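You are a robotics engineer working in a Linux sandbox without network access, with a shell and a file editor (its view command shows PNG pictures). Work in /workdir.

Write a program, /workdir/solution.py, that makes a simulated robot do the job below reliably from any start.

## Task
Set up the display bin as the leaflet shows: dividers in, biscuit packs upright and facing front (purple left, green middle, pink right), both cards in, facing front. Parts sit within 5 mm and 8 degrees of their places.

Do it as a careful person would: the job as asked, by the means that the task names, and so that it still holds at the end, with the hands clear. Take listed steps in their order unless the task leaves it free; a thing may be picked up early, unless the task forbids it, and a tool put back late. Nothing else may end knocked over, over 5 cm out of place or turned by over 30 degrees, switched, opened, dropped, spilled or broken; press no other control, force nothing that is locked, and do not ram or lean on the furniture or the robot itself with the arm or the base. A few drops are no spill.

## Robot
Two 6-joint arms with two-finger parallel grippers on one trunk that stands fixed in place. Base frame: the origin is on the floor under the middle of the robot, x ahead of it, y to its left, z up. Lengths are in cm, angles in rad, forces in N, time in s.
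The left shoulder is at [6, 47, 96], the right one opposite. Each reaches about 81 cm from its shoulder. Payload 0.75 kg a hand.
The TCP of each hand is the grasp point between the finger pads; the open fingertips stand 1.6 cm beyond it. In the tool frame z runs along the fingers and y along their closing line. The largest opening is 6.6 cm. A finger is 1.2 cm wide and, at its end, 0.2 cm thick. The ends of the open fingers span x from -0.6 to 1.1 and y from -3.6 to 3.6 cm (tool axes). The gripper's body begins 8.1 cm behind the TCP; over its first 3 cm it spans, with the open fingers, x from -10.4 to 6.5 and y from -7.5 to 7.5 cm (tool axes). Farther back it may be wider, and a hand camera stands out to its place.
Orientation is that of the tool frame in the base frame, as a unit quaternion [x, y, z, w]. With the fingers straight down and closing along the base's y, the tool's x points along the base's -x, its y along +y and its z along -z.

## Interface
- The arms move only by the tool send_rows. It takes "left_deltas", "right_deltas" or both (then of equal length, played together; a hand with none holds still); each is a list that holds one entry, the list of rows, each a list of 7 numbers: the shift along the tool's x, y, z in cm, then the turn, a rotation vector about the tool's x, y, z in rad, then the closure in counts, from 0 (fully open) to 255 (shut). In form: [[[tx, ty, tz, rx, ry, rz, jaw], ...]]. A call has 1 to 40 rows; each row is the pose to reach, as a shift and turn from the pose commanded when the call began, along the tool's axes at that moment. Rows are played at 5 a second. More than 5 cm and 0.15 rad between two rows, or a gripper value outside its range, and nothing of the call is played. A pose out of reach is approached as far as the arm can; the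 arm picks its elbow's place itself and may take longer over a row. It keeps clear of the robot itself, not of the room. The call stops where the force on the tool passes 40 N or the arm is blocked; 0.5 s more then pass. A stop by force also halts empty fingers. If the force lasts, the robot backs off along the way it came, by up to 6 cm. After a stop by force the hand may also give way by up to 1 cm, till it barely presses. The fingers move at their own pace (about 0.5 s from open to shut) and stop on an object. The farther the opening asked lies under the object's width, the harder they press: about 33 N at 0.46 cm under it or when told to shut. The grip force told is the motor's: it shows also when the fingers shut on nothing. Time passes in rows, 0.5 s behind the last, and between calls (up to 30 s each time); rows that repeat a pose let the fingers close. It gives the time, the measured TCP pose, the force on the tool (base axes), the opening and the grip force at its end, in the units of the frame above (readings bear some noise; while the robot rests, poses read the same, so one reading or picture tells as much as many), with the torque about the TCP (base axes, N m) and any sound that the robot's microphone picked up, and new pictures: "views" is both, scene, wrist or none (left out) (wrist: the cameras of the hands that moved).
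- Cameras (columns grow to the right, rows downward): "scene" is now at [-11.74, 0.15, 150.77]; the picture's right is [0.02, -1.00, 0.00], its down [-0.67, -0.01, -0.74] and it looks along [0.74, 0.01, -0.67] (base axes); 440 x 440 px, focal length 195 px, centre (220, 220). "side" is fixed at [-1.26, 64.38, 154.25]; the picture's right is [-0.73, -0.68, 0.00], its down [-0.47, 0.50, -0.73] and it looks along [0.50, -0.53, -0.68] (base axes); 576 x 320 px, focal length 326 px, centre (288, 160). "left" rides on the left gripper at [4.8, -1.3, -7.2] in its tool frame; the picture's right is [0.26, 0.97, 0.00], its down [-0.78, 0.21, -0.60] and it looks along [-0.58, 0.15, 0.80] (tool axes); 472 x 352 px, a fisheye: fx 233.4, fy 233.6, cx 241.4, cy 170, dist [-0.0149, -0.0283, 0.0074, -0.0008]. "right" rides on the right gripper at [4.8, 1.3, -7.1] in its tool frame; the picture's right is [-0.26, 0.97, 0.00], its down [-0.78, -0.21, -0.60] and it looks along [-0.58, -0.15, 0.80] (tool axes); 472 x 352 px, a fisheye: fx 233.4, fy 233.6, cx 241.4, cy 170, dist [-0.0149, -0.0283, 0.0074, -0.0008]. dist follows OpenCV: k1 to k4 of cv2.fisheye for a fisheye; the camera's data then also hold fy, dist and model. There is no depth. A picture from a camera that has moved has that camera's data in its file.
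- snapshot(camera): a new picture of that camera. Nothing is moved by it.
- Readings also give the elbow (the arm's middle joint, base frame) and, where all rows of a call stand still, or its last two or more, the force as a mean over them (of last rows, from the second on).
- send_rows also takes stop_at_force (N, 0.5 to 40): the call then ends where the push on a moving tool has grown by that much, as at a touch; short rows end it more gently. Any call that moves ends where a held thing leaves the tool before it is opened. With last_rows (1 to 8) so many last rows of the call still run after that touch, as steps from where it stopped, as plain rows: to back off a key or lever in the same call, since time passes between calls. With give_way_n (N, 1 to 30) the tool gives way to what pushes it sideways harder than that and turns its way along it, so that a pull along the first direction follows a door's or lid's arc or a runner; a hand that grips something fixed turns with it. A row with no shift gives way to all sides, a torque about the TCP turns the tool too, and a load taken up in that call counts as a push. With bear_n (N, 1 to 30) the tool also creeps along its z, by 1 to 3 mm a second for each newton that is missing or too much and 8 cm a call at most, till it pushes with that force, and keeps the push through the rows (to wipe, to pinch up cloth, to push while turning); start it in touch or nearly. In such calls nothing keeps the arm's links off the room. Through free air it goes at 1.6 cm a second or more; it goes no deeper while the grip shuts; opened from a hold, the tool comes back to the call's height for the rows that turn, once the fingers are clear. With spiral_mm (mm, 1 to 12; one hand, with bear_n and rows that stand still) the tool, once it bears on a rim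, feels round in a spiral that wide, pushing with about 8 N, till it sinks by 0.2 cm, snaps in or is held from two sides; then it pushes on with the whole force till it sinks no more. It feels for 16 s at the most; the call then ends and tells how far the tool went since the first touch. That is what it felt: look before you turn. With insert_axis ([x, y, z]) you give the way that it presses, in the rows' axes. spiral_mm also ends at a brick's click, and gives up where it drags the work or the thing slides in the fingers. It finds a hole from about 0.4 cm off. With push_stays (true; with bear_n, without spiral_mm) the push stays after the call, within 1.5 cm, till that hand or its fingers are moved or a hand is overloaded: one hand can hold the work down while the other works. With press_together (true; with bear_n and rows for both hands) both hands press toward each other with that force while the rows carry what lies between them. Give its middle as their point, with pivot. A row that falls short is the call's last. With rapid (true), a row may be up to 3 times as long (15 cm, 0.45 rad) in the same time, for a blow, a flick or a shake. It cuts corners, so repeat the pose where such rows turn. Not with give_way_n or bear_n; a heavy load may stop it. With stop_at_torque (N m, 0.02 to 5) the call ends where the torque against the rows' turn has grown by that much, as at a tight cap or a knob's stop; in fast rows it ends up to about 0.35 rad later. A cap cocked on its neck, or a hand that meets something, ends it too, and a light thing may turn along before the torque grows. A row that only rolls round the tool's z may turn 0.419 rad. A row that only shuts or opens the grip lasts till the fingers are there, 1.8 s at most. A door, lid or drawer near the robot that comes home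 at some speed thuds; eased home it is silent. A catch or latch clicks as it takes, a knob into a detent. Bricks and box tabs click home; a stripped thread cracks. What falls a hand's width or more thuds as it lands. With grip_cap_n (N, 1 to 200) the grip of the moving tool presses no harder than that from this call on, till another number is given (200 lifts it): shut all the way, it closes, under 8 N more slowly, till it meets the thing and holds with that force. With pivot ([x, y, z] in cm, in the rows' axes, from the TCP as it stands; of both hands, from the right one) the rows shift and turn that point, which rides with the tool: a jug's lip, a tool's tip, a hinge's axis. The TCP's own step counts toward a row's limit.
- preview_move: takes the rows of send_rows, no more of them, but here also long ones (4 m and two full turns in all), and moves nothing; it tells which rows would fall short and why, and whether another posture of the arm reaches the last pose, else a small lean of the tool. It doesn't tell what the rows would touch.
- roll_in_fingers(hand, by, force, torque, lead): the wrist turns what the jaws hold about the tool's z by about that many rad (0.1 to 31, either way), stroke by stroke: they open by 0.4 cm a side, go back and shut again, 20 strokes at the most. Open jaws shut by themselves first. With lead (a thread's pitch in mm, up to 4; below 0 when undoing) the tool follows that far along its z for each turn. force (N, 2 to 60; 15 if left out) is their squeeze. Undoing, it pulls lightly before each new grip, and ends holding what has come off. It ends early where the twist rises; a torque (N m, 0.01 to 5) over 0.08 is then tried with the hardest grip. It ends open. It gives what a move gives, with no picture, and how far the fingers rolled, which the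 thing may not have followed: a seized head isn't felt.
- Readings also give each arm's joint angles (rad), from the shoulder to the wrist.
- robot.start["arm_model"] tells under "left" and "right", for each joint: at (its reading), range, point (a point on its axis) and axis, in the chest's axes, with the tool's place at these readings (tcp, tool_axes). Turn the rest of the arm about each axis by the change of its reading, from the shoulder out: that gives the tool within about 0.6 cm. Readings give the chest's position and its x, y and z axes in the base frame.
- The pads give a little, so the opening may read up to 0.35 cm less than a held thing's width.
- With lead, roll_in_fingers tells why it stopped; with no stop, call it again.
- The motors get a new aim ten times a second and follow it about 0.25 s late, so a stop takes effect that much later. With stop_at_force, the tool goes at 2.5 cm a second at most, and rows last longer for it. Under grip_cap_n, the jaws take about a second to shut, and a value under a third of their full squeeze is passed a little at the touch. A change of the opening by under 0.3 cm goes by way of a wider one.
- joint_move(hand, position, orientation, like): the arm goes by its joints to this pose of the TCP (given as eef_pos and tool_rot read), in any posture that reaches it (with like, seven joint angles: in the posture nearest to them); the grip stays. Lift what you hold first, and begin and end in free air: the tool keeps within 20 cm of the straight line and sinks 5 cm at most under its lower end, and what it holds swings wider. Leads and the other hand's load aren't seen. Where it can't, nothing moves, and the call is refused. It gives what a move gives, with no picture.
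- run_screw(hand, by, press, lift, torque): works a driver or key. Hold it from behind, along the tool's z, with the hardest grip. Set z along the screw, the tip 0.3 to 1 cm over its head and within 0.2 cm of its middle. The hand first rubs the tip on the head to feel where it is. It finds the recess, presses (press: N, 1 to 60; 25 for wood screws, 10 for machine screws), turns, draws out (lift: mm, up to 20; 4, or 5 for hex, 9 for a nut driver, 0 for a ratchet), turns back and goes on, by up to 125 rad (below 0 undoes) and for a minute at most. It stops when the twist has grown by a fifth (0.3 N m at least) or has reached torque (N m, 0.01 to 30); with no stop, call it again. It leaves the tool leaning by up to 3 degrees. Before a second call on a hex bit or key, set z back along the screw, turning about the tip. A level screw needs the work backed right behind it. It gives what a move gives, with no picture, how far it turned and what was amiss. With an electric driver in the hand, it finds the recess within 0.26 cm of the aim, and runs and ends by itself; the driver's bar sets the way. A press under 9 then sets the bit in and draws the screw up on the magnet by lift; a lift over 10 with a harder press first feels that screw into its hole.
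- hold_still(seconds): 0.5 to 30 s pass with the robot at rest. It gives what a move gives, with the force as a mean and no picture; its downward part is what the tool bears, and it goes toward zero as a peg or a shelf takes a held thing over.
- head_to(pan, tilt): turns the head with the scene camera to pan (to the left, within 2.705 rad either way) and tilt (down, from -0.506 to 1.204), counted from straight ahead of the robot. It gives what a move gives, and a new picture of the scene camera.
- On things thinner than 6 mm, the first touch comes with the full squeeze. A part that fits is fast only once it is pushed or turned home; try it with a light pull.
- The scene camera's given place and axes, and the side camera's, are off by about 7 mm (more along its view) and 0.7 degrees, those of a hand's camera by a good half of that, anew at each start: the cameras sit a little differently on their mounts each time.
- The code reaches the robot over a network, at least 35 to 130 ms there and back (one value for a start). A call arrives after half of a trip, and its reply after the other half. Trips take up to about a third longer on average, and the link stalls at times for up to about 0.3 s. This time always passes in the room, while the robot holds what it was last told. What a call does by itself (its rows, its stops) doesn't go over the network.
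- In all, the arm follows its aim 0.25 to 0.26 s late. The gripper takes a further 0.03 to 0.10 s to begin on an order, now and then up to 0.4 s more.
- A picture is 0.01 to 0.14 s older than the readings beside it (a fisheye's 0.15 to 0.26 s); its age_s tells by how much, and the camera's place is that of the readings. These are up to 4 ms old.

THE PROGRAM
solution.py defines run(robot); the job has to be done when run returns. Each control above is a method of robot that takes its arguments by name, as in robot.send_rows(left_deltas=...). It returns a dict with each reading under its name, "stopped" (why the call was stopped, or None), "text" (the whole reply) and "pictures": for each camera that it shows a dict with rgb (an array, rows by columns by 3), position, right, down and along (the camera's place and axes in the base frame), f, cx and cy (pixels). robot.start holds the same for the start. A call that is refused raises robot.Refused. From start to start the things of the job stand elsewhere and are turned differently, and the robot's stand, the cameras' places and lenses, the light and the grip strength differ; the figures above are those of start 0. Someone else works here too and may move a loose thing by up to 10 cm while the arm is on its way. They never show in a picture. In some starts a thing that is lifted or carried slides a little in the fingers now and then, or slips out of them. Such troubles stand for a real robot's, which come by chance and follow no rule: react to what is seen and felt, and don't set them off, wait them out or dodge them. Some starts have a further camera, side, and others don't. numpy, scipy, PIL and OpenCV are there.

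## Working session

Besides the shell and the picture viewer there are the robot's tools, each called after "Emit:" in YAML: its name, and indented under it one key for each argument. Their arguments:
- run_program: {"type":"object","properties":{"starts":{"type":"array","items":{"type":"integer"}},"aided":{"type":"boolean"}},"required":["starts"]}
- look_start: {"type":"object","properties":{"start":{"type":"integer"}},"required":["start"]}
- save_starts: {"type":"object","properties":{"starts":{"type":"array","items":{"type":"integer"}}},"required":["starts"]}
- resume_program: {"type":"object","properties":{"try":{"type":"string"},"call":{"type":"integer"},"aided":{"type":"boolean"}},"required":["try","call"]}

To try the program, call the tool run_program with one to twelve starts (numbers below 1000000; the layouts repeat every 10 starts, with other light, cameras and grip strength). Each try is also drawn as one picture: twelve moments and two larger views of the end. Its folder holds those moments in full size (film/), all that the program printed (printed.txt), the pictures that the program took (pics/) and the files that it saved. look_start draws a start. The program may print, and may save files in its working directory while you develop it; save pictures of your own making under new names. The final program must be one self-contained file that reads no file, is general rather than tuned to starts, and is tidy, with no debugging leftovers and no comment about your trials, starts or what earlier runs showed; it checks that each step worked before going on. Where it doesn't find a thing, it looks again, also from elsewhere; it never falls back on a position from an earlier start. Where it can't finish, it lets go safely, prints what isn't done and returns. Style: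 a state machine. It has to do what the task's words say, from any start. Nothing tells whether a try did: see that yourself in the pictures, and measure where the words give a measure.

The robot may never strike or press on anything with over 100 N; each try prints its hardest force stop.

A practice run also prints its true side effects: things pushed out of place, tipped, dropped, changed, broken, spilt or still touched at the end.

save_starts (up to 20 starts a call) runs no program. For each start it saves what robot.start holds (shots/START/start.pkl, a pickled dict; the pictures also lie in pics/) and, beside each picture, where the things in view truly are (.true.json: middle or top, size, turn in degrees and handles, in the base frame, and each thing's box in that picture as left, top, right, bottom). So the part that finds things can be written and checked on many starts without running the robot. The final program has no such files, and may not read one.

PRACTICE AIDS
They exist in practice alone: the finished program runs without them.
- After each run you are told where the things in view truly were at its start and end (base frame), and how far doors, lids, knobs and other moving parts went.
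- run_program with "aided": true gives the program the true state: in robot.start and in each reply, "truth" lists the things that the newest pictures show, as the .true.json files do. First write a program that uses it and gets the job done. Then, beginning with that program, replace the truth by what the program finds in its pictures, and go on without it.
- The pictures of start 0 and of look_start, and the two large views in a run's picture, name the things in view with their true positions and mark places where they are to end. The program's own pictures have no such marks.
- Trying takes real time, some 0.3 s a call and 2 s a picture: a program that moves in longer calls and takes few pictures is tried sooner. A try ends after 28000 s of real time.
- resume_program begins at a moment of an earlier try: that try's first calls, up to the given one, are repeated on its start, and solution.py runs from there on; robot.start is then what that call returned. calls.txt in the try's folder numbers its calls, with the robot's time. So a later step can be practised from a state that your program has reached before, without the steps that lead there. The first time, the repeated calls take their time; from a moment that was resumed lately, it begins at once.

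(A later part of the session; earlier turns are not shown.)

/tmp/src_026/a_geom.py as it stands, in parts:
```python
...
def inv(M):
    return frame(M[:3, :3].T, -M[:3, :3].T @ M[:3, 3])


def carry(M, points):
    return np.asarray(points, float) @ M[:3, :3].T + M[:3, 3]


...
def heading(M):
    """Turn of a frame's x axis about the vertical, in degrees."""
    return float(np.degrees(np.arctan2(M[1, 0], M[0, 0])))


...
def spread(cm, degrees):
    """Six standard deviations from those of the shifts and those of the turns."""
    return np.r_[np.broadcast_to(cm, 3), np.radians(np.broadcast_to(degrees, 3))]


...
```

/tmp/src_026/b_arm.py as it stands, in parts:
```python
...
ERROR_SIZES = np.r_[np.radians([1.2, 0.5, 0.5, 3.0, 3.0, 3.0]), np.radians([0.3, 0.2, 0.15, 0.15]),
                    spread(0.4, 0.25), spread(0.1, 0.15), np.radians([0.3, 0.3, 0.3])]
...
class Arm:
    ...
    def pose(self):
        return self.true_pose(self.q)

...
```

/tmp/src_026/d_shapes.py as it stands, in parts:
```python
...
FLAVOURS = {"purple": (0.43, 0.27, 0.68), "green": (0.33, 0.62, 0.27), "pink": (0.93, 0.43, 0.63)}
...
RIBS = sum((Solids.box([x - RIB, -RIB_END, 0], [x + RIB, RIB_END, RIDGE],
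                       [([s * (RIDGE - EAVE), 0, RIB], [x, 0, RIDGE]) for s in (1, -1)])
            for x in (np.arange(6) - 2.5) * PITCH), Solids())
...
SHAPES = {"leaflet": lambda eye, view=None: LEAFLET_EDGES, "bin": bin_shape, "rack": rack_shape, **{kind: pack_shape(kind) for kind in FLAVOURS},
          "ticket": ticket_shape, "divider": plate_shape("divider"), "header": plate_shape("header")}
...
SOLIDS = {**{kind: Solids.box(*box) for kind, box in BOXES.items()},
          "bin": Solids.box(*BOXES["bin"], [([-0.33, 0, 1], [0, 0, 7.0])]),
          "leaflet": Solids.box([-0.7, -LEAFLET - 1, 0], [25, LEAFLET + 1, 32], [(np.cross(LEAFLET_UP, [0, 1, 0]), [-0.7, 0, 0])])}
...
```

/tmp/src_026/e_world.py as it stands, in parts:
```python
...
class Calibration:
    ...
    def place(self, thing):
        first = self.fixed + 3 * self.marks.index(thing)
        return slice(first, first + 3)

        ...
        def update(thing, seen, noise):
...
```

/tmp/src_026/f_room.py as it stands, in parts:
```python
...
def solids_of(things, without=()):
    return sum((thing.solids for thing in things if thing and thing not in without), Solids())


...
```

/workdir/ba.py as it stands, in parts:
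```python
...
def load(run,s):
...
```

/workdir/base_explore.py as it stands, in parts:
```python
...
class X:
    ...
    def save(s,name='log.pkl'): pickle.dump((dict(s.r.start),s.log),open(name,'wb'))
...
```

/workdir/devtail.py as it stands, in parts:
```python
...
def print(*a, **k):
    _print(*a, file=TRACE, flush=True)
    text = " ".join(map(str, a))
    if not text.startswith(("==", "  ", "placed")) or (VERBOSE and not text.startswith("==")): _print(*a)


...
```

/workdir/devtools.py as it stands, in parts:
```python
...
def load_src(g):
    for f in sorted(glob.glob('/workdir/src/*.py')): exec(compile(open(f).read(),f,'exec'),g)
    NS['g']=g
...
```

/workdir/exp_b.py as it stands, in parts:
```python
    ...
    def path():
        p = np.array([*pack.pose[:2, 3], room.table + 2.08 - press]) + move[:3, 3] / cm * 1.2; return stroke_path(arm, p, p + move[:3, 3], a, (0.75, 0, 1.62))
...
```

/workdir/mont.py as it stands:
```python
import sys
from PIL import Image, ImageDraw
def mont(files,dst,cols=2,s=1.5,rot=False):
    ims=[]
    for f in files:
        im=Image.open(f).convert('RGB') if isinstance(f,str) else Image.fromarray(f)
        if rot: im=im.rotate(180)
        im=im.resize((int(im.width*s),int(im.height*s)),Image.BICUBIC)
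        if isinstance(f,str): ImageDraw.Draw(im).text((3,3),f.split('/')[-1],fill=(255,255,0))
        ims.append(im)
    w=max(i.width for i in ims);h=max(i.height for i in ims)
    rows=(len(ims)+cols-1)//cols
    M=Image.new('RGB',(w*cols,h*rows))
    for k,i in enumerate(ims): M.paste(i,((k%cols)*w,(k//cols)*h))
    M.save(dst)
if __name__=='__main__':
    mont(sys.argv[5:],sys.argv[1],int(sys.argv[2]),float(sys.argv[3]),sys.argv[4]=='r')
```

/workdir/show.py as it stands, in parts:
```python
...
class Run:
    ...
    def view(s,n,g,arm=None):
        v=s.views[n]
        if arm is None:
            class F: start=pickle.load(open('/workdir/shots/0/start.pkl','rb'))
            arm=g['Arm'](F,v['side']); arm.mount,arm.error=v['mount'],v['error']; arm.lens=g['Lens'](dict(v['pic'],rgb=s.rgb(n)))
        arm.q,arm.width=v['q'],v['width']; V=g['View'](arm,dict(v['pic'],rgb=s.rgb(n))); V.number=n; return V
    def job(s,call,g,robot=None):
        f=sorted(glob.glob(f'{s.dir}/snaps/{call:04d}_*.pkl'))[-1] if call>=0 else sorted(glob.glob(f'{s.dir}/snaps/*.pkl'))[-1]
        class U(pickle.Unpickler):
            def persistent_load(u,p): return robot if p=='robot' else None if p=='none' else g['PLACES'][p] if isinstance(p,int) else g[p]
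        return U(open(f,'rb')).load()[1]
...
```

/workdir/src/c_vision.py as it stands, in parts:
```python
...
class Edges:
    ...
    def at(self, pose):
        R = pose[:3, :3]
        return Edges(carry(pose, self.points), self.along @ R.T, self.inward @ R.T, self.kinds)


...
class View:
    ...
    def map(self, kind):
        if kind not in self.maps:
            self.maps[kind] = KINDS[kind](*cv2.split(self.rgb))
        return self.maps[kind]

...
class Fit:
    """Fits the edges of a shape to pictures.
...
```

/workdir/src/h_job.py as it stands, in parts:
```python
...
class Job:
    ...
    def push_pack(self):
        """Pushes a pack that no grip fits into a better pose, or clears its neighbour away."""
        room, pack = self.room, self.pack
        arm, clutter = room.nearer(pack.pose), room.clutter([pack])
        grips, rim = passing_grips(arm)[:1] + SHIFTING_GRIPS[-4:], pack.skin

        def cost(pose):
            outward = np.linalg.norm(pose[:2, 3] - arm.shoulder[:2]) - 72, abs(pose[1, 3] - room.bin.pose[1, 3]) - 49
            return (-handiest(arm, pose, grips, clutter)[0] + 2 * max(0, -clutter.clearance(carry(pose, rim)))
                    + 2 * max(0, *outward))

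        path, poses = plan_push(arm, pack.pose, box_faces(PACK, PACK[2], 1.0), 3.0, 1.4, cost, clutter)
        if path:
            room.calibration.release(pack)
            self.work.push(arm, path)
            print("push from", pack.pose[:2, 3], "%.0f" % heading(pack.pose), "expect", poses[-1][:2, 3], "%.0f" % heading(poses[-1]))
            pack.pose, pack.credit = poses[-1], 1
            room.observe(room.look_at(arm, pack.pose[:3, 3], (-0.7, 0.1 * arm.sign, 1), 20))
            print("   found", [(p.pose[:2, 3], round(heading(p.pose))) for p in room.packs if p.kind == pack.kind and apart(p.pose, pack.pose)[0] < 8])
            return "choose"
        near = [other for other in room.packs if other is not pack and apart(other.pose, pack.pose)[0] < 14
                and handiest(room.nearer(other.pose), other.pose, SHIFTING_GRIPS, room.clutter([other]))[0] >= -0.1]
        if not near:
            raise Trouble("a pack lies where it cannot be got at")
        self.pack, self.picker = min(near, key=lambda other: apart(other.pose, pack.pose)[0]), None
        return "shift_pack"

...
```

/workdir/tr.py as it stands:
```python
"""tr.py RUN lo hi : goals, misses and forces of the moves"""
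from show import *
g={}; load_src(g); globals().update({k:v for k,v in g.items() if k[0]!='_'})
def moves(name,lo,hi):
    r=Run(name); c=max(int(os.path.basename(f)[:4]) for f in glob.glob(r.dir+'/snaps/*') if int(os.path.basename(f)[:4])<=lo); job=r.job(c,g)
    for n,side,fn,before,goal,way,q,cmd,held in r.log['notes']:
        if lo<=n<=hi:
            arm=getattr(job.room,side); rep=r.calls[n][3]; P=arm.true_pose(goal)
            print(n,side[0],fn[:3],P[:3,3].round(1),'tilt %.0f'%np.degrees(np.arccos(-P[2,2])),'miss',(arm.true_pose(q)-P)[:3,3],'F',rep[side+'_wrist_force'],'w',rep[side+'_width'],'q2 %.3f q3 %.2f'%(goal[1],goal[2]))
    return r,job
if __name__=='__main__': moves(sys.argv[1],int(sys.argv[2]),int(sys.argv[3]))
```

```bash
cd /workdir; cat > t22.py <<'E'
from show import *
g={}; load_src(g); globals().update({k:v for k,v in g.items() if k[0]!='_'})
# at each pack's gate view: bin from the filter vs. dividers alone; eye's direction
for s in map(int,sys.argv[1:]):
    r=Run(f'026_start{s}'); snaps=sorted((int(os.path.basename(f)[:4]),os.path.basename(f)[5:-4]) for f in glob.glob(r.dir+'/snaps/*'))
    for a,n in snaps:
        if n!='insert': continue
        b=min([b for b,_ in snaps if b>a]+[9999]); job=r.job(a,g); place=job.place
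        if place is None or place.kind not in FLAVOURS: continue
        vs=[n for n in r.views if a<n<=b]
        if not vs: continue
        n=vs[0]; F=[f for f in r.log['fits'] if f['n']==n]; fb=[f for f in F if f['kind']=='bin']; fp=[f for f in F if f['kind']==place.kind][-1]
        V=r.view(n,g); V.pose=fp['camera']; room=job.room; B=room.bin.pose
        divs=[p for p in room.placed if p.kind=='divider']
        scr=solids_of([t for p,t in room.placed.items() if p.kind!='divider'])+SOLIDS[place.kind].at(fp['pose'])
        out=[]
        for p in divs:
            fd=Fit(SHAPES['divider'],[V],B@p.seat,spread([.3,.05,.3],[.3,.3,.3]),(6,4,3),[scr+RIBS.at(B)+SOLIDS['divider'].at(B@[q for q in divs if q is not p][0].seat)])
            out.append('%.2f/%d dy %.1f'%(fd.score,fd.count,10*((inv(B)@fd.pose)[1,3]-p.seat[1,3])))
        e=carry(inv(B),V.eye)-(inv(B)@fp['pose'])[:3,3]
        print(s,n,place.name[:2]+place.name[-1],V.arm.side[0],'az %.0f el %.0f d %.0f'%(np.degrees(np.arctan2(e[1],-e[0])),np.degrees(np.arcsin(e[2]/np.linalg.norm(e))),np.linalg.norm(e)),'bin %.2f/%d'%(fb[0]['score'],fb[0]['count']),'sy %.1f'%(10*fb[0]['sigma'][1]),out)
E
python t22.py 11 67
```

```text
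11 286 pu5 r az -13 el 27 d 20 bin 0.78/201 sy 0.3 ['0.89/38 dy -1.0', '0.76/66 dy -1.2']
11 327 pu4 r az -13 el 28 d 20 bin 0.76/221 sy 0.3 ['0.84/45 dy -1.0', '0.78/58 dy -1.5']
11 372 pu3 l az -2 el 11 d 21 bin 0.80/142 sy 0.5 ['1.00/34 dy -1.5', '0.88/38 dy -2.4']
11 431 pu2 l az -13 el 11 d 21 bin 0.80/162 sy 0.4 ['0.75/51 dy 0.6', '0.66/39 dy -2.5']
11 477 pu1 l az -13 el 11 d 21 bin 0.70/172 sy 0.5 ['0.53/55 dy 0.7', '0.73/31 dy -2.7']
11 520 gr5 l az 11 el 25 d 20 bin 0.72/145 sy 0.4 ['0.82/66 dy 1.1', '0.98/47 dy -0.7']
11 570 gr4 l az 12 el 25 d 20 bin 0.72/156 sy 0.5 ['0.96/47 dy 0.6', '0.86/45 dy -1.3']
11 621 gr3 l az 11 el 13 d 21 bin 0.71/115 sy 0.5 ['0.84/55 dy 0.3', '1.00/18 dy -2.1']
11 659 gr2 r az -13 el 13 d 21 bin 0.84/142 sy 0.4 ['0.86/21 dy 1.3', '0.87/52 dy 0.4']
11 701 gr1 r az -13 el 13 d 21 bin 0.82/136 sy 0.5 ['0.63/19 dy 0.7', '0.84/55 dy 0.5']
11 744 pi5 l az -1 el 11 d 21 bin 0.75/88 sy 0.5 ['0.47/15 dy 0.8', '0.78/57 dy 1.4']
11 793 pi4 l az 11 el 13 d 21 bin 0.69/94 sy 0.5 ['0.48/18 dy 0.4', '0.75/56 dy 0.5']
11 837 pi3 r az -1 el 12 d 21 bin 0.68/75 sy 0.6 ['0.47/12 dy -0.3', '0.65/34 dy 1.6']
11 889 pi2 r az -1 el 13 d 21 bin 0.81/78 sy 0.6 ['0.76/37 dy 1.6', '0.65/28 dy 1.7']
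11 938 pi1 l az 12 el 13 d 21 bin 0.63/91 sy 0.9 ['0.69/50 dy 1.4', '0.47/94 dy 0.3']
11 957 pi1 l az 12 el 13 d 21 bin 0.61/91 sy 0.9 ['0.67/50 dy 1.8', '0.48/94 dy 0.5']
67 302 pu5 r az -13 el 27 d 20 bin 0.76/211 sy 0.4 ['0.82/55 dy 0.3', '0.72/66 dy -3.5']
67 347 pu4 r az -13 el 27 d 20 bin 0.76/223 sy 0.4 ['0.84/45 dy 0.0', '0.72/60 dy -3.6']
67 391 pu3 l az -13 el 11 d 21 bin 0.73/144 sy 0.4 ['0.89/46 dy 1.4', '0.86/36 dy -4.1']
67 437 pu2 l az -1 el 12 d 21 bin 0.84/151 sy 0.5 ['0.81/27 dy 0.1', '0.23/30 dy -0.8']
67 553 gr5 l az 12 el 27 d 20 bin 0.66/168 sy 0.4 ['0.69/66 dy 2.0', '0.86/43 dy -2.8']
67 598 gr4 l az 13 el 26 d 20 bin 0.76/169 sy 0.4 ['0.89/47 dy 1.8', '0.76/45 dy -3.3']
67 639 gr3 r az -13 el 13 d 21 bin 0.78/135 sy 0.4 ['1.00/18 dy 1.8', '0.75/54 dy -2.0']
67 676 gr2 r az -13 el 13 d 21 bin 0.85/160 sy 0.4 ['0.88/22 dy 1.3', '0.77/52 dy -1.7']
67 736 gr1 l az 12 el 13 d 21 bin 0.75/141 sy 0.6 ['0.75/55 dy 1.6', '0.32/19 dy -1.0']
67 778 pi5 l az -1 el 13 d 21 bin 0.70/89 sy 0.5 ['0.61/15 dy 0.8', '0.85/54 dy -1.4']
67 817 pi4 l az 12 el 1 d 22 bin 0.63/74 sy 0.5 ['0.87/30 dy 2.0', '0.71/49 dy -3.7']
67 836 pi4 l az 12 el 1 d 21 bin 0.62/71 sy 0.5 ['0.91/29 dy 2.6', '0.73/49 dy -3.6']
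67 854 pi4 l az 12 el 1 d 21 bin 0.60/71 sy 0.5 ['0.91/29 dy 2.0', '0.69/49 dy -3.5']
67 871 pi4 l az 12 el 1 d 21 bin 0.60/75 sy 0.5 ['0.94/27 dy 1.7', '0.69/49 dy -3.7']
67 893 pi4 l az 12 el 1 d 21 bin 0.64/75 sy 0.5 ['0.87/28 dy 2.5', '0.80/49 dy -3.8']
67 912 pi4 l az 12 el 1 d 21 bin 0.64/73 sy 0.5 ['0.87/28 dy 2.5', '0.76/49 dy -3.7']Traceback (most recent call last):
  File "/workdir/t22.py", line 12, in <module>
    n=vs[0]; F=[f for f in r.log['fits'] if f['n']==n]; fb=[f for f in F if f['kind']=='bin']; fp=[f for f in F if f['kind']==place.kind][-1]
                                                                                                  ~~~~~~~~~~~~~~~~~~~~~~~~~~~~~~~~~~~~~~~^^^^
IndexError: list index out of range
```

```bash
cd /workdir; for s in 11 12 13 14 16 17 18 19; do echo $s $(grep "display" runs/026_start$s/trace.txt | awk '{print $2}' | tr '\n' ' '); done; grep -n "return_bin" runs/026_start1[1289]/trace.txt | head -20
```

```text
11 0.73/330 0.73/325 0.66/272 0.68/425 0.67/426 0.64/291 0.61/318 0.54/316 0.52/303 0.49/299 0.57/269
12 0.85/69 0.65/323 0.61/377 0.49/314 0.49/300 0.48/332 0.49/327 0.54/315 0.48/302 0.49/303 0.47/331 0.49/329 0.54/318 0.50/303 0.52/299 0.42/332 0.50/334 0.52/321 0.50/313 0.52/320 0.45/315 0.51/334
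13 0.68/126 0.85/190 0.68/185 0.68/184 0.65/374 0.47/334 0.59/303 0.50/315 0.52/301 0.54/316 0.56/317
14 0.59/256 0.71/162 0.59/178 0.59/174 0.56/175 0.51/435 0.50/435 0.51/432 0.59/396 0.55/330 0.56/315 0.55/304 0.54/320
16 0.64/336 0.53/426 0.54/428 0.57/278 0.55/320 0.54/306 0.50/305 0.49/296 0.48/298 0.53/303
17 0.45/367 0.46/365 0.46/364 0.49/324 0.43/411 0.41/414 0.40/413 0.38/411 0.39/411
18 0.67/267 0.65/287 0.63/406 0.65/393 0.64/391 0.61/382 0.54/343 0.52/362 0.53/360 0.53/360
19 0.62/253 0.80/141 0.57/265 0.54/260 0.55/259 0.63/373 0.63/355 0.65/355 0.65/356 0.65/352 0.66/359 0.67/358 0.66/357 0.66/354
runs/026_start11/trace.txt:261:== 1045 return_bin t=1584
runs/026_start12/trace.txt:286:== 1133 return_bin t=1709
runs/026_start12/trace.txt:291:putting the bin back, return_bin: the bin does not show
runs/026_start12/trace.txt:294:== 1159 return_bin t=1758
runs/026_start12/trace.txt:300:putting the bin back, return_bin: the bin does not show
runs/026_start12/trace.txt:303:== 1182 return_bin t=1794
runs/026_start18/trace.txt:276:== 1060 return_bin t=1658
runs/026_start19/trace.txt:355:== 1170 return_bin t=1868
runs/026_start19/trace.txt:358:putting the bin back, return_bin: the right hand was stopped
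runs/026_start19/trace.txt:361:== 1179 return_bin t=1889
runs/026_start19/trace.txt:364:putting the bin back, return_bin: the right hand was stopped
runs/026_start19/trace.txt:367:== 1188 return_bin t=1902
runs/026_start19/trace.txt:370:putting the bin back, return_bin: the right hand was stopped
runs/026_start19/trace.txt:373:== 1197 return_bin t=1913
runs/026_start19/trace.txt:376:putting the bin back, return_bin: the right hand was stopped
runs/026_start19/trace.txt:379:== 1206 return_bin t=1924
runs/026_start19/trace.txt:382:putting the bin back, return_bin: the right hand was stopped
runs/026_start19/trace.txt:385:== 1215 return_bin t=1935
runs/026_start19/trace.txt:388:putting the bin back, return_bin: the right hand was stopped
runs/026_start19/trace.txt:391:== 1224 return_bin t=1946
```

```bash
cd /workdir; python show.py 026_start12 a 2 1.35 1134-1146 | tail -1; python show.py 026_start12 b 2 1.35 1147-1158 | tail -1
```

```text
[1136]
[1150, 1153, 1156]
```

```bash
cd /workdir; python show.py 026_start12 a 2 1.35 1134-1158 | tail -1
```

```text
[1136, 1150, 1153, 1156]
```

View /workdir/v/a.png

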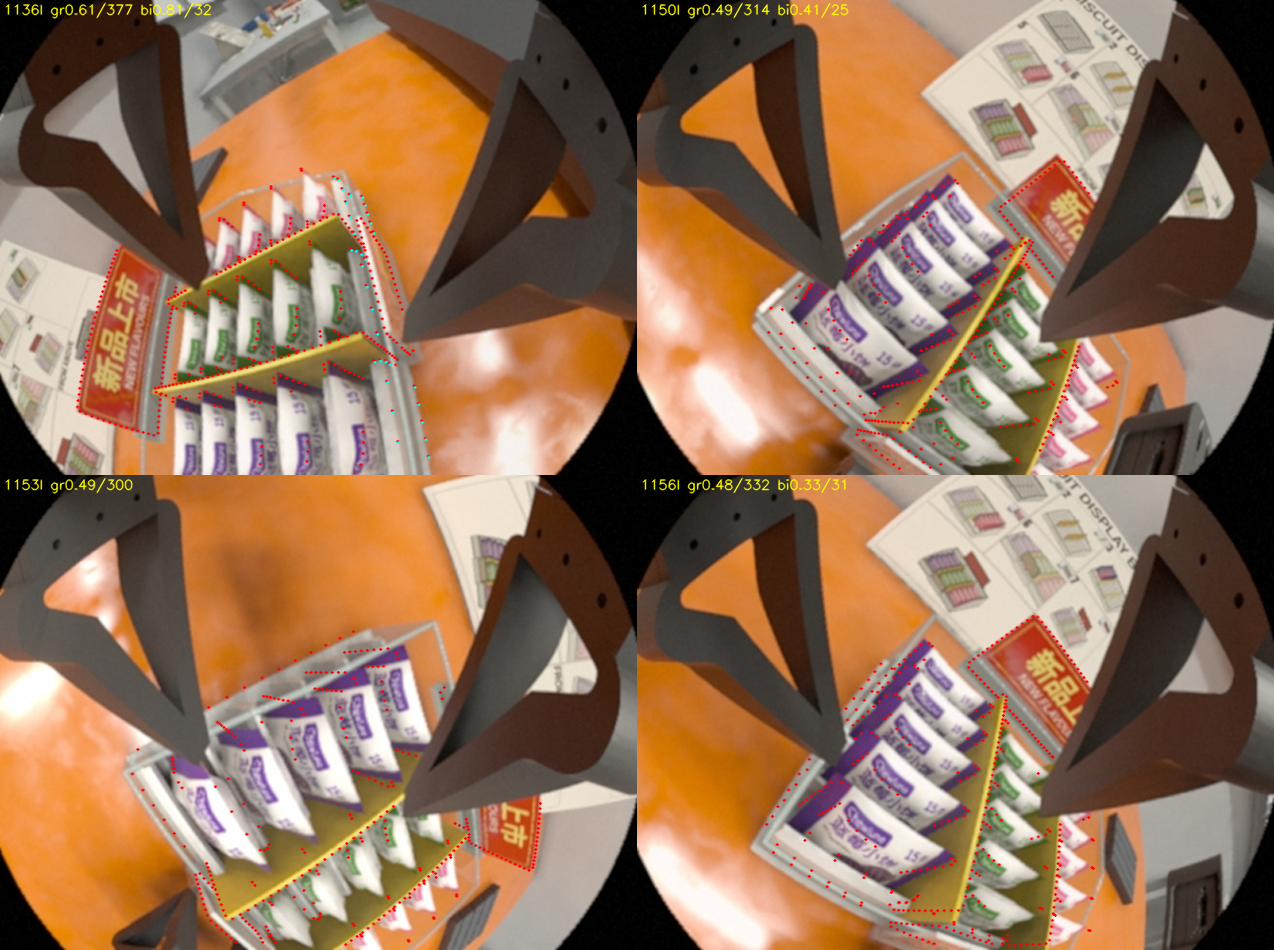

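```bash
cd /workdir; python -c "
from PIL import Image
im=Image.open('runs/026_start19/film.png'); print(im.size)
w,h=im.size; im.crop((0,int(h*0.55),w,h)).save('v/a.png')"; grep -n "robot's body\|stopped" runs/026_start19/trace.txt | head -3; python tr.py 026_start19 1170 1179
```

```text
(1280, 1000)
357:  [call 1176] None ["right hand out of reach, approached as far as the arm can: row 4 (row 4: the arm would meet the robot's body; short by 0.7 cm and 0.0 rad)"]
358:putting the bin back, return_bin: the right hand was stopped
363:  [call 1185] None ["right hand out of reach, approached as far as the arm can: row 4 (row 4: the arm would meet the robot's body; short by 1.0 cm and 0.0 rad)"]
1170 r fol [ 36.3 -43.5 101.8] tilt 10 miss [-0.07  0.04  0.01] F [3.3, 1.4, 0.7] w 0.76 q2 -0.250 q3 2.00
1171 l fol [33.1  4.1 87.9] tilt 30 miss [ 0.01 -0.07  0.  ] F [1.7, -4.0, -1.5] w 6.61 q2 0.364 q3 1.81
1174 l fol [ 37.2  43.7 101.8] tilt 10 miss [-0.1  -0.11 -0.1 ] F [2.8, -0.4, -0.7] w 6.61 q2 -0.250 q3 2.00
1175 r fol [27.9 -5.6 82.3] tilt 30 miss [0.02 0.15 0.18] F [-0.9, -3.5, 1.2] w 6.61 q2 0.529 q3 1.77
1176 r fol [28.2 -5.5 80.3] tilt 30 miss [0. 0. 0.] F [0.0, 1.0, 1.7] w 6.61 q2 0.575 q3 1.77
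1179 r fol [28.2 -5.5 88.2] tilt 30 miss [-0.13 -0.14 -0.93] F [-0.5, 0.4, -3.1] w 6.61 q2 0.416 q3 1.72
```

View /workdir/v/a.png

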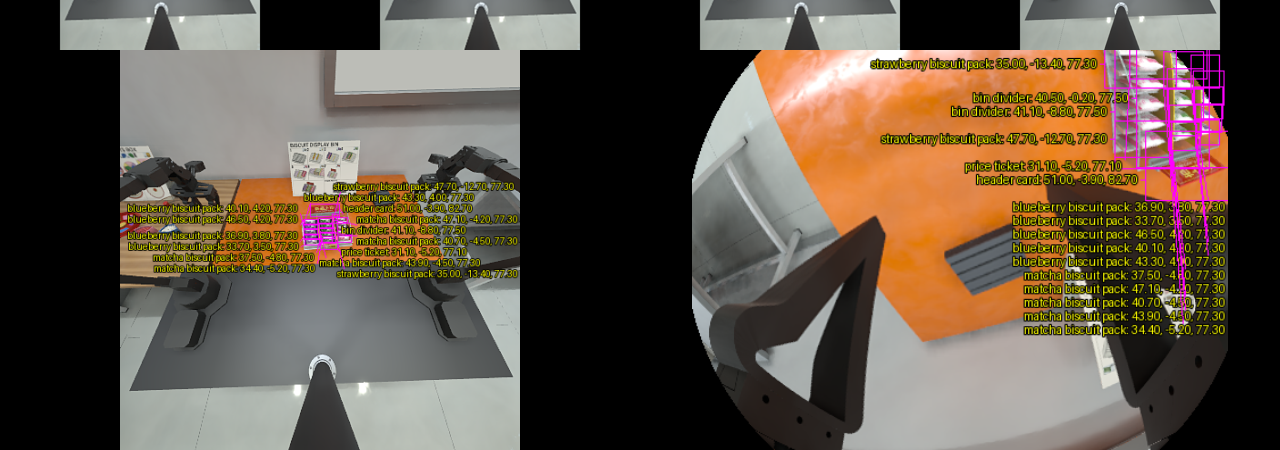

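```bash
cd /workdir; for s in 10 11 12 13 14 15 16 17 18 19 67; do echo "--- $s"; grep -A1 "push from\|push_pack:\|pull_rack:" runs/026_start$s/trace.txt | grep -v "^--\|^==" | sed 's/array//g' | paste -sd' ' | sed 's/push from/\n/g' | cut -c1-210 | head -8; done
```

```text
--- 10
left divider, pull_rack: the right hand met something on its way down 
 [77.82 38.26] -93 expect [79.12 41.64] -169    found [(([76.54, 37.37]), 146)]
--- 11

 [71.69 32.99] -87 expect [69.94 32.88] -46    found [(([65.56, 34.43]), -83)] 
 [64.65 19.57] -115 expect [63.05 20.29] -73    found [(([66.44, 19.41]), -40)]
--- 12

 [71.05 33.06] -66 expect [70.18 32.85] -46    found [(([71.01, 32.99]), -66)] 
 [71.01 32.99] -66 expect [70.14 32.77] -46    found [(([71.56, 32.88]), -37)] 
 [64.75 21.93] -87 expect [64.63 20.97] -68    found [(([64.97, 21.33]), -72)]
--- 13

 [73.71 31.08] -94 expect [73.96 28.29] -36    found [(([73.47, 32.82]), 3)] 
 [63.39 19.93] -90 expect [63.21 18.98] -71    found [(([63.54, 19.31]), -75)] 
 [ 61.85 -20.31] -75 expect [ 60.8  -17.98] -96    found [(([ 61.66, -18.39]), -94)]
--- 14
left divider, pull_rack: the right hand met something on its way down left divider, pull_rack: the right hand met something on its way down 
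 [67.02 32.5 ] -94 expect [66.16 32.72] -74    found [(([67.02, 31.96]), -69)] 
 [77.46 34.96] -115 expect [77.67 30.63] -19    found [(([77.4 , 33.98]), -76)] 
 [77.4  33.98] -76 expect [78.14 31.73] -28    found [(([77.78, 33.66]), -63)] 
 [77.78 33.66] -63 expect [78.63 31.94] -25    found [(([78.22, 34.49]), -11)]
--- 15

 [ 66.24 -52.05] 119 expect [ 64.96 -50.05] 167    found [(([ 64.86, -51.89]), 162)] pink pack 3, push_pack: the left hand met something on its way down pink pack 3, push_pack: the left hand met something on it
--- 16
left divider, pull_rack: the right hand met something on its way down left divider, pull_rack: the right hand met something on its way down left divider, pull_rack: the right hand met something on its way down 
 [73.74 34.82] -97 expect [76.51 35.85] -42    found [(([73.87, 35.65]), -38)] 
 [65.3  21.41] -96 expect [65.03 20.48] -77    found [(([65.46, 20.78]), -82)] 
 [65.46 20.78] -82 expect [65.51 21.75] -63    found [(([65.32, 20.9 ]), -77)]
--- 17
purple pack 1, push_pack: the left hand met something on its way down purple pack 1, push_pack: the left hand met something on its way down purple pack 1, push_pack: the left hand met something on its way down 
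--- 18
left divider, pull_rack: the right hand met something on its way down 
 [77.25 39.25] -103 expect [77.56 35.64] -27    found [(([77.81, 38.45]), -55)] 
 [77.81 38.45] -55 expect [78.88 36.85] -17    found [(([78.25, 38.74]), -5)] 
 [64.37 21.47] -97 expect [63.52 21.73] -77    found [(([64.9 , 21.11]), -68)]
--- 19
left divider, pull_rack: the right hand met something on its way down 
 [66.89 43.59] -81 expect [66.87 42.61] -62    found [(([67.04, 42.87]), -66)] 
 [65.69 14.78] -106 expect [64.   15.26] -65    found [(([65.61, 14.77]), -107)] 
 [65.61 14.77] -107 expect [63.93 15.26] -66    found [(([65.55, 14.78]), -107)] 
 [65.55 14.78] -107 expect [63.87 15.28] -66    found [(([65.59, 14.82]), -107)] 
 [65.59 14.82] -107 expect [63.91 15.32] -66    found [(([65.61, 14.77]), -107)] 
 [65.61 14.77] -107 expect [63.93 15.26] -66    found [(([65.59, 14.78]), -107)] 
 [65.59 14.78] -107 expect [63.91 15.28] -66    found [(([65.57, 14.5 ]), -93)] 
--- 67

 [71.09 34.46] -77 expect [70.21 34.4 ] -56    found [(([71.15, 34.4 ]), -77)] purple pack 1, push_pack: the left hand met something on its way down purple pack 1, push_pack: the left hand met something on its 
```

```bash
cd /workdir; grep -n "push_pack" runs/026_start15/trace.txt runs/026_start17/trace.txt runs/026_start67/trace.txt | grep "==" | head -30 | awk '{print $1,$2}' | paste -sd' '; 
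```

```text
runs/026_start15/trace.txt:92:== 409 runs/026_start15/trace.txt:268:== 1460 runs/026_start15/trace.txt:274:== 1468 runs/026_start15/trace.txt:280:== 1476 runs/026_start15/trace.txt:286:== 1484 runs/026_start15/trace.txt:322:== 1604 runs/026_start15/trace.txt:328:== 1612 runs/026_start15/trace.txt:334:== 1619 runs/026_start15/trace.txt:340:== 1627 runs/026_start15/trace.txt:346:== 1635 runs/026_start15/trace.txt:352:== 1643 runs/026_start15/trace.txt:358:== 1651 runs/026_start15/trace.txt:364:== 1659 runs/026_start15/trace.txt:370:== 1667 runs/026_start17/trace.txt:135:== 481 runs/026_start17/trace.txt:141:== 489 runs/026_start17/trace.txt:147:== 497 runs/026_start17/trace.txt:153:== 505 runs/026_start17/trace.txt:159:== 512 runs/026_start17/trace.txt:165:== 520 runs/026_start17/trace.txt:171:== 527 runs/026_start17/trace.txt:177:== 534 runs/026_start17/trace.txt:183:== 541 runs/026_start67/trace.txt:98:== 450 runs/026_start67/trace.txt:104:== 459 runs/026_start67/trace.txt:110:== 466 runs/026_start67/trace.txt:116:== 473 runs/026_start67/trace.txt:122:== 480 runs/026_start67/trace.txt:128:== 487 runs/026_start67/trace.txt:134:== 494
```

```bash
cd /workdir; python tr.py 026_start15 1460 1468; python tr.py 026_start17 481 489;  python tr.py 026_start67 450 466; python - <<'E'
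from tr import *
for name,c in (('026_start15',1460),('026_start17',481),('026_start67',459)):
    r=Run(name); job=r.job(c,g); print(job.pack.kind,job.pack.pose[:3,3],heading(job.pack.pose),job.room.leaflet.pose[:3,3],heading(job.room.leaflet.pose),np.degrees(job.room.left.error[:6]*ERROR_SIZES[:6]))
    for n,side,fn,before,goal,way,q,cmd,held in r.log['notes']:
        if c<n<c+6: print('  ',n,'goal',goal.round(3),'q-goal',((q-goal)*1000).round(0),'cmd-goal',((cmd-goal)*1000).round(0),r.calls[n][3]['left_joint angles'])
E
```

```text
1460 r fol [ 36.7 -43.3 101.5] tilt 9 miss [ 0.01  0.1  -0.17] F [3.2, 1.2, -0.3] w 2.64 q2 -0.250 q3 2.00
1461 l fol [66.1 20.5 81.6] tilt 18 miss [ 0.12 -0.27 -0.08] F [-9.0, 3.9, 0.4] w 0.0 q2 1.122 q3 0.55
1462 l fol [66.1 20.5 78.6] tilt 18 miss [ 0.28 -0.42  0.99] F [-3.2, 2.1, 3.2] w 0.0 q2 1.159 q3 0.58
1463 l fol [66.1 20.5 76.6] tilt 18 miss [ 0.71 -0.61  2.87] F [-13.4, 5.6, 6.5] w 0.0 q2 1.191 q3 0.58
1464 l set [66.1 20.5 76.6] tilt 18 miss [ 0.29 -0.33  1.27] F [-17.6, 7.6, 6.2] w 0.0 q2 1.191 q3 0.58
1465 l set [66.1 20.5 76.6] tilt 18 miss [ 0.32 -0.25  1.38] F [-11.3, 4.4, 6.3] w 0.0 q2 1.191 q3 0.58
1467 l fol [66.1 20.4 86. ] tilt 19 miss [ 0.23 -0.1   0.21] F [-1.3, 0.4, -1.5] w 0.0 q2 1.067 q3 0.52
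481 r fol [ 36.6 -43.9 101.6] tilt 9 miss [-0.04 -0.02  0.03] F [3.0, 0.4, 0.2] w 2.65 q2 -0.250 q3 2.00
482 l fol [75.1 38.8 81.6] tilt 32 miss [0.36 0.12 0.16] F [-2.1, 1.0, 1.2] w 0.0 q2 1.103 q3 0.66
483 l fol [75.1 38.8 78.6] tilt 32 miss [ 0.09  0.12 -0.22] F [-11.4, 1.6, 2.5] w 0.0 q2 1.151 q3 0.67
484 l fol [75.1 38.8 76.6] tilt 32 miss [1.21 0.   3.27] F [-24.7, 3.7, 6.1] w 0.0 q2 1.188 q3 0.66
485 l set [75.1 38.8 76.6] tilt 32 miss [ 0.84 -0.01  2.26] F [-13.6, 1.8, 7.1] w 0.0 q2 1.188 q3 0.66
486 l set [75.1 38.8 76.6] tilt 32 miss [ 0.22 -0.05  0.85] F [-11.2, 2.0, 6.4] w 0.0 q2 1.188 q3 0.66
488 l fol [75.3 38.7 85.5] tilt 33 miss [ 0.11 -0.05 -0.49] F [1.5, -0.4, -3.5] w 0.0 q2 1.060 q3 0.62
450 r fol [ 36.5 -43.8 101.5] tilt 9 miss [-0.04  0.05 -0.02] F [4.1, -0.3, 0.2] w 2.65 q2 -0.250 q3 2.00
451 l fol [75.  38.8 81.6] tilt 32 miss [0.18 0.32 0.33] F [-4.1, 1.2, 1.0] w 0.0 q2 1.099 q3 0.67
452 l fol [75.  38.8 78.6] tilt 32 miss [-0.02  0.31  0.09] F [1.2, 0.0, 1.4] w 0.0 q2 1.147 q3 0.68
453 l fol [75.  38.8 76.6] tilt 32 miss [0.5  0.23 1.05] F [0.1, -0.4, 1.9] w 0.0 q2 1.184 q3 0.67
454 l set [75.  38.8 76.6] tilt 32 miss [-0.12 -0.15  0.07] F [-1.9, -0.3, 1.7] w 0.0 q2 1.184 q3 0.67
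455 l fol [72.2 39.1 76.6] tilt 22 miss [ 0.53 -0.26  1.32] F [6.6, -0.4, -1.0] w 0.0 q2 1.176 q3 0.63
456 l fol [73.4 39.  81.6] tilt 26 miss [ 0.18 -0.07  0.28] F [-1.0, -0.8, -1.0] w 0.0 q2 1.101 q3 0.63
457 l fol [65.9 34.7 85.9] tilt 21 miss [ 0.05  0.09 -0.08] F [7.8, -2.2, -2.2] w 6.59 q2 0.786 q3 1.07
460 l fol [75.1 38.7 81.6] tilt 32 miss [0.12 0.14 0.25] F [-7.3, 1.1, 0.9] w 3.37 q2 1.105 q3 0.66
461 l fol [75.1 38.7 78.6] tilt 32 miss [-0.26  0.15 -0.44] F [-1.2, 0.1, 0.6] w 0.0 q2 1.152 q3 0.66
462 l fol [75.1 38.7 76.6] tilt 32 miss [ 0.94 -0.    2.75] F [-19.7, 2.9, 5.4] w 0.0 q2 1.190 q3 0.66
463 l set [75.1 38.7 76.6] tilt 32 miss [0.25 0.12 0.97] F [-7.8, 1.5, 4.9] w 0.0 q2 1.190 q3 0.66
464 l set [75.1 38.7 76.6] tilt 32 miss [ 0.74 -0.07  2.49] F [-22.9, 3.6, 7.1] w 0.0 q2 1.190 q3 0.66
pink [ 44.94 -12.12  77.4 ] -86.00641309293503 [72.15 -3.6  74.02] 1.0685597591708762 [-0.64  0.1   0.44  4.13  2.36 -4.37]
   1461 goal [-0.4   1.12  0.55 -0.08  1.11  0.1 ] q-goal [ -1.  25. -48.  -6.  24.   2.] cmd-goal [  2. -10. -15.  -3.   0.   3.] [0.401, 1.15, 0.0, 0.497, 0.087, 1.138, -0.099]
   1462 goal [-0.4   1.16  0.58 -0.08  1.05  0.1 ] q-goal [ -1.   3. -38. -10.  21.   5.] cmd-goal [  2. -10.   1.  -3.  -6.   3.] [0.401, 1.166, 0.0, 0.534, 0.091, 1.073, -0.101]
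   1463 goal [-0.4   1.19  0.58 -0.08  1.01  0.1 ] q-goal [ -1. -27. -34. -12.  22.   8.] cmd-goal [  1. -10.   0.  -3.  -6.   3.] [0.401, 1.169, 0.0, 0.538, 0.091, 1.04, -0.105]
   1464 goal [-0.4   1.19  0.58 -0.08  1.01  0.1 ] q-goal [ -1. -18.  -3.  -5.   0.  -1.] cmd-goal [  1.  -1.  13.   6. -13.  -6.] [0.401, 1.175, 0.0, 0.576, 0.086, 1.014, -0.098]
   1465 goal [-0.4   1.19  0.58 -0.08  1.01  0.1 ] q-goal [ -2. -19.  -4.   2.   4.  -3.] cmd-goal [  2.   6.  14.   8. -11.   3.] [0.401, 1.176, 0.0, 0.569, 0.08, 1.021, -0.098]
purple [39.11 10.04 77.43] -94.58892038288582 [71.11  5.78 74.1 ] -1.6262106022224607 [ 1.88  0.06  0.31 -4.57  3.76  2.09]
   482 goal [-0.16  1.1   0.66  0.08  0.76 -0.03] q-goal [  3.  15. -33.  -2.  11.   5.] cmd-goal [  2. -10. -16.  -2.  -7.   3.] [0.154, 1.121, 0.0, 0.625, -0.08, 0.768, 0.019]
   483 goal [-0.16  1.15  0.67  0.08  0.7  -0.03] q-goal [  3.  15. -24.  -4.  15.   8.] cmd-goal [  2. -10.   1.  -2.  -7.   3.] [0.154, 1.168, 0.0, 0.641, -0.079, 0.721, 0.017]
   484 goal [-0.16  1.19  0.66  0.08  0.67 -0.02] q-goal [  2. -24. -43.  -1.  16.   3.] cmd-goal [  2. -10. -16.  -2.  -7.   3.] [0.154, 1.164, 0.0, 0.62, -0.08, 0.688, 0.021]
   485 goal [-0.16  1.19  0.66  0.08  0.67 -0.02] q-goal [  1. -17. -30.   0.  13.  -2.] cmd-goal [ -2.  -2.  16.   2. -12.  -5.] [0.155, 1.171, 0.0, 0.632, -0.08, 0.686, 0.026]
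   486 goal [-0.16  1.19  0.66  0.08  0.67 -0.02] q-goal [ -1. -15.   7.   3.  -7.  -1.] cmd-goal [ -2.   4.  27.  -0. -17.   3.] [0.155, 1.176, 0.0, 0.663, -0.08, 0.668, 0.023]
purple [71.15 34.4  75.09] -77.08728386974228 [71.08  5.75 74.07] -1.7812307762843473 [ 1.88 -0.08  0.43 -4.6   3.8   2.16]
   460 goal [-0.15  1.1   0.66  0.08  0.76 -0.02] q-goal [ 2. -3. -1.  2. -3. -5.] cmd-goal [  2. -10. -16.  -2.  -7.  -3.] [0.152, 1.103, 0.0, 0.653, -0.077, 0.754, 0.026]
   461 goal [-0.15  1.15  0.66  0.08  0.7  -0.02] q-goal [ 3. -4. 20. -5. -9.  6.] cmd-goal [  2. -10.   1.  -2.  -7.  -2.] [0.152, 1.15, 0.0, 0.681, -0.072, 0.695, 0.017]
   462 goal [-0.15  1.19  0.66  0.08  0.67 -0.02] q-goal [  3. -27. -23.  -8.   7.   4.] cmd-goal [  2. -10. -16.  -2.  -7.  -1.] [0.152, 1.164, 0.0, 0.628, -0.07, 0.681, 0.017]
   463 goal [-0.15  1.19  0.66  0.08  0.67 -0.02] q-goal [  1. -17.   7.   3.  -6.  -8.] cmd-goal [-3. -1.  9.  5. -9. -5.] [0.152, 1.175, 0.0, 0.661, -0.079, 0.667, 0.028]
   464 goal [-0.15  1.19  0.66  0.08  0.67 -0.02] q-goal [  1. -26. -21.  -3.  14.   4.] cmd-goal [ -3.   5. -18.  -3.   1.   6.] [0.154, 1.166, 0.0, 0.632, -0.072, 0.686, 0.017]
```

```bash
cd /workdir; cat > t23.py <<'E'
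from tr import *
import pickle
print(pickle.load(open('shots/0/start.pkl','rb'))['arm_model']['left']['range'])
rows=[]
for d in sorted(glob.glob('runs/02[56]_*')):
    log=pickle.load(open(d+'/log.pkl','rb')); calls={c[0]:c for c in log['calls']}
    for n,side,fn,before,goal,way,q,cmd,held in log['notes']:
        if fn=='follow' and (goal[1]>1.0 or goal[2]<0.9): rows.append([goal[1],goal[2],*(q-goal)[[1,2,4]]*1000,len(calls[n][2][side+'_deltas'][0]),cmd[1],cmd[2],n,int(d.split('start')[1])])
R=np.array(rows); print(len(R))
for lo,hi in ((0,1.0),(1.0,1.05),(1.05,1.1),(1.1,1.13),(1.13,1.15),(1.15,1.17),(1.17,1.185),(1.185,1.25)):
    for l3,h3 in ((0,.6),(.6,.7),(.7,.8),(.8,.9),(.9,3)):
        m=(R[:,0]>=lo)&(R[:,0]<hi)&(R[:,1]>=l3)&(R[:,1]<h3)
        if m.sum(): print('q2 %.3f-%.3f q3 %.1f-%.1f n=%3d'%(lo,hi,l3,h3,m.sum()),'mean',R[m,2:5].mean(0).round(0),'sd',R[m,2:5].std(0).round(0))
E
python t23.py
```

```text
[[-3.05433, 3.05433], [-1.81514, 1.22173], [0.0, 0.0], [0.03491, 3.10669], [-3.05433, 3.05433], [-1.8326, 2.19911], [-3.05433, 3.05433]]
1016
q2 0.000-1.000 q3 0.0-0.6 n= 16 mean [ -8.  17. -10.] sd [ 8. 16.  9.]
q2 0.000-1.000 q3 0.6-0.7 n= 46 mean [-2.  3. -2.] sd [ 6. 12.  7.]
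q2 0.000-1.000 q3 0.7-0.8 n=178 mean [-1.  5. -2.] sd [ 7. 12.  7.]
q2 0.000-1.000 q3 0.8-0.9 n=193 mean [-3.  5. -3.] sd [5. 9. 6.]
q2 1.000-1.050 q3 0.0-0.6 n= 16 mean [-1.  6. -4.] sd [ 8. 19. 11.]
q2 1.000-1.050 q3 0.6-0.7 n= 15 mean [-1.  3. -1.] sd [ 6. 11.  7.]
q2 1.000-1.050 q3 0.7-0.8 n= 55 mean [-0.  1. -1.] sd [ 9. 13.  7.]
q2 1.000-1.050 q3 0.8-0.9 n= 31 mean [-3.  6. -1.] sd [ 6. 10.  7.]
q2 1.000-1.050 q3 0.9-3.0 n= 10 mean [-2.  4.  1.] sd [5. 7. 5.]
q2 1.050-1.100 q3 0.0-0.6 n= 33 mean [  7. -17.   7.] sd [14. 31. 15.]
q2 1.050-1.100 q3 0.6-0.7 n= 32 mean [-0. -1. -1.] sd [12. 19. 10.]
q2 1.050-1.100 q3 0.7-0.8 n= 33 mean [-1.  1.  1.] sd [11. 14.  8.]
q2 1.050-1.100 q3 0.8-0.9 n= 19 mean [-4.  3. -1.] sd [5. 8. 5.]
q2 1.050-1.100 q3 0.9-3.0 n=  1 mean [-5. -2.  2.] sd [0. 0. 0.]
q2 1.100-1.130 q3 0.0-0.6 n= 45 mean [  7. -13.   7.] sd [13. 22. 12.]
q2 1.100-1.130 q3 0.6-0.7 n= 41 mean [ 2. -4. -0.] sd [12. 19. 10.]
q2 1.100-1.130 q3 0.7-0.8 n= 24 mean [-3.  2. -2.] sd [ 6. 11.  7.]
q2 1.100-1.130 q3 0.8-0.9 n=  3 mean [  3. -14.  10.] sd [3. 7. 5.]
q2 1.130-1.150 q3 0.0-0.6 n= 26 mean [-2. -3. -2.] sd [10. 16. 11.]
q2 1.130-1.150 q3 0.6-0.7 n=  7 mean [-2.  4. -0.] sd [11. 25. 15.]
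q2 1.130-1.150 q3 0.7-0.8 n=  7 mean [-1.  0.  0.] sd [ 4. 10.  7.]
q2 1.150-1.170 q3 0.0-0.6 n= 29 mean [ -1. -14.   7.] sd [ 6. 25. 14.]
q2 1.150-1.170 q3 0.6-0.7 n= 24 mean [ 1.  1. -0.] sd [10. 19. 10.]
q2 1.150-1.170 q3 0.7-0.8 n=  8 mean [-2. -4. -2.] sd [ 3. 10.  7.]
q2 1.170-1.185 q3 0.0-0.6 n= 12 mean [-3.  3. -1.] sd [ 7. 12.  8.]
q2 1.170-1.185 q3 0.6-0.7 n= 19 mean [-2. -3. -1.] sd [ 8. 11.  7.]
q2 1.170-1.185 q3 0.7-0.8 n=  3 mean [ 0. -7. -0.] sd [2. 4. 3.]
q2 1.185-1.250 q3 0.0-0.6 n= 37 mean [-11. -11.   7.] sd [13. 23. 15.]
q2 1.185-1.250 q3 0.6-0.7 n= 35 mean [-14. -14.   5.] sd [12. 20.  9.]
q2 1.185-1.250 q3 0.7-0.8 n= 18 mean [-3. -2.  1.] sd [5. 9. 6.]
```

```bash
cd /workdir; cat > t24.py <<'E'
from tr import *
for d in sorted(glob.glob('runs/02[56]_*')):
    log=pickle.load(open(d+'/log.pkl','rb')); calls={c[0]:c for c in log['calls']}
    for s in ('left','right'):
        R=np.array([[goal[1],q[1],calls[n][3][s+'_joint angles'][1],q[0],(q-goal)[2]] for n,side,fn,before,goal,way,q,cmd,held in log['notes'] if side==s and goal[1]>1.17])
        if len(R): print(d[5:],s,len(R),'goal max %.3f'%R[:,0].max(),'read',np.sort(R[:,2])[::-1][:8].round(3).tolist(),'swing',R[np.argsort(-R[:,2])[:3],3])
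E
python t24.py
```

```text
025_start7 right 4 goal max 1.194 read [1.201, 1.199, 1.192, 1.169] swing [0.41 0.41 0.23]
026_start10 left 2 goal max 1.185 read [1.194, 1.189] swing [-0.08 -0.22]
026_start11 left 4 goal max 1.189 read [1.194, 1.19, 1.187, 1.175] swing [-0.39 -0.13 -0.13]
026_start12 left 7 goal max 1.209 read [1.208, 1.204, 1.203, 1.201, 1.196, 1.19, 1.164] swing [-0.13 -0.12 -0.13]
026_start12 right 2 goal max 1.182 read [1.183, 1.173] swing [0.13 0.08]
026_start13 left 2 goal max 1.201 read [1.211, 1.201] swing [-0.28 -0.16]
026_start14 left 8 goal max 1.194 read [1.197, 1.196, 1.192, 1.19, 1.189, 1.189, 1.183, 1.176] swing [-0.13 -0.25 -0.08]
026_start15 left 39 goal max 1.191 read [1.18, 1.178, 1.178, 1.178, 1.176, 1.176, 1.176, 1.176] swing [-0.4 -0.4 -0.4]
026_start15 right 2 goal max 1.186 read [1.182, 1.18] swing [-0.16 -0.06]
026_start16 left 9 goal max 1.204 read [1.203, 1.19, 1.187, 1.182, 1.178, 1.176, 1.173, 1.173] swing [-0.49 -0.44 -0.24]
026_start16 right 1 goal max 1.178 read [1.182] swing [0.11]
026_start17 left 27 goal max 1.188 read [1.176, 1.176, 1.175, 1.175, 1.175, 1.175, 1.175, 1.173] swing [-0.16 -0.16 -0.16]
026_start17 right 2 goal max 1.204 read [1.215, 1.187] swing [0.18 0.18]
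026_start18 left 6 goal max 1.193 read [1.201, 1.194, 1.178, 1.176, 1.175, 1.168] swing [-0.02 -0.16 -0.08]
026_start18 right 1 goal max 1.177 read [1.189] swing [0.09]
026_start19 left 55 goal max 1.228 read [1.225, 1.225, 1.225, 1.225, 1.22, 1.218, 1.218, 1.218] swing [-0.42 -0.42 -0.55]
026_start19 right 1 goal max 1.184 read [1.173] swing [0.03]
026_start67 left 30 goal max 1.190 read [1.178, 1.176, 1.175, 1.175, 1.175, 1.175, 1.173, 1.173] swing [-0.16 -0.15 -0.15]
026_start67 right 4 goal max 1.218 read [1.222, 1.201, 1.197, 1.182] swing [0.23 0.18 0.23]
```

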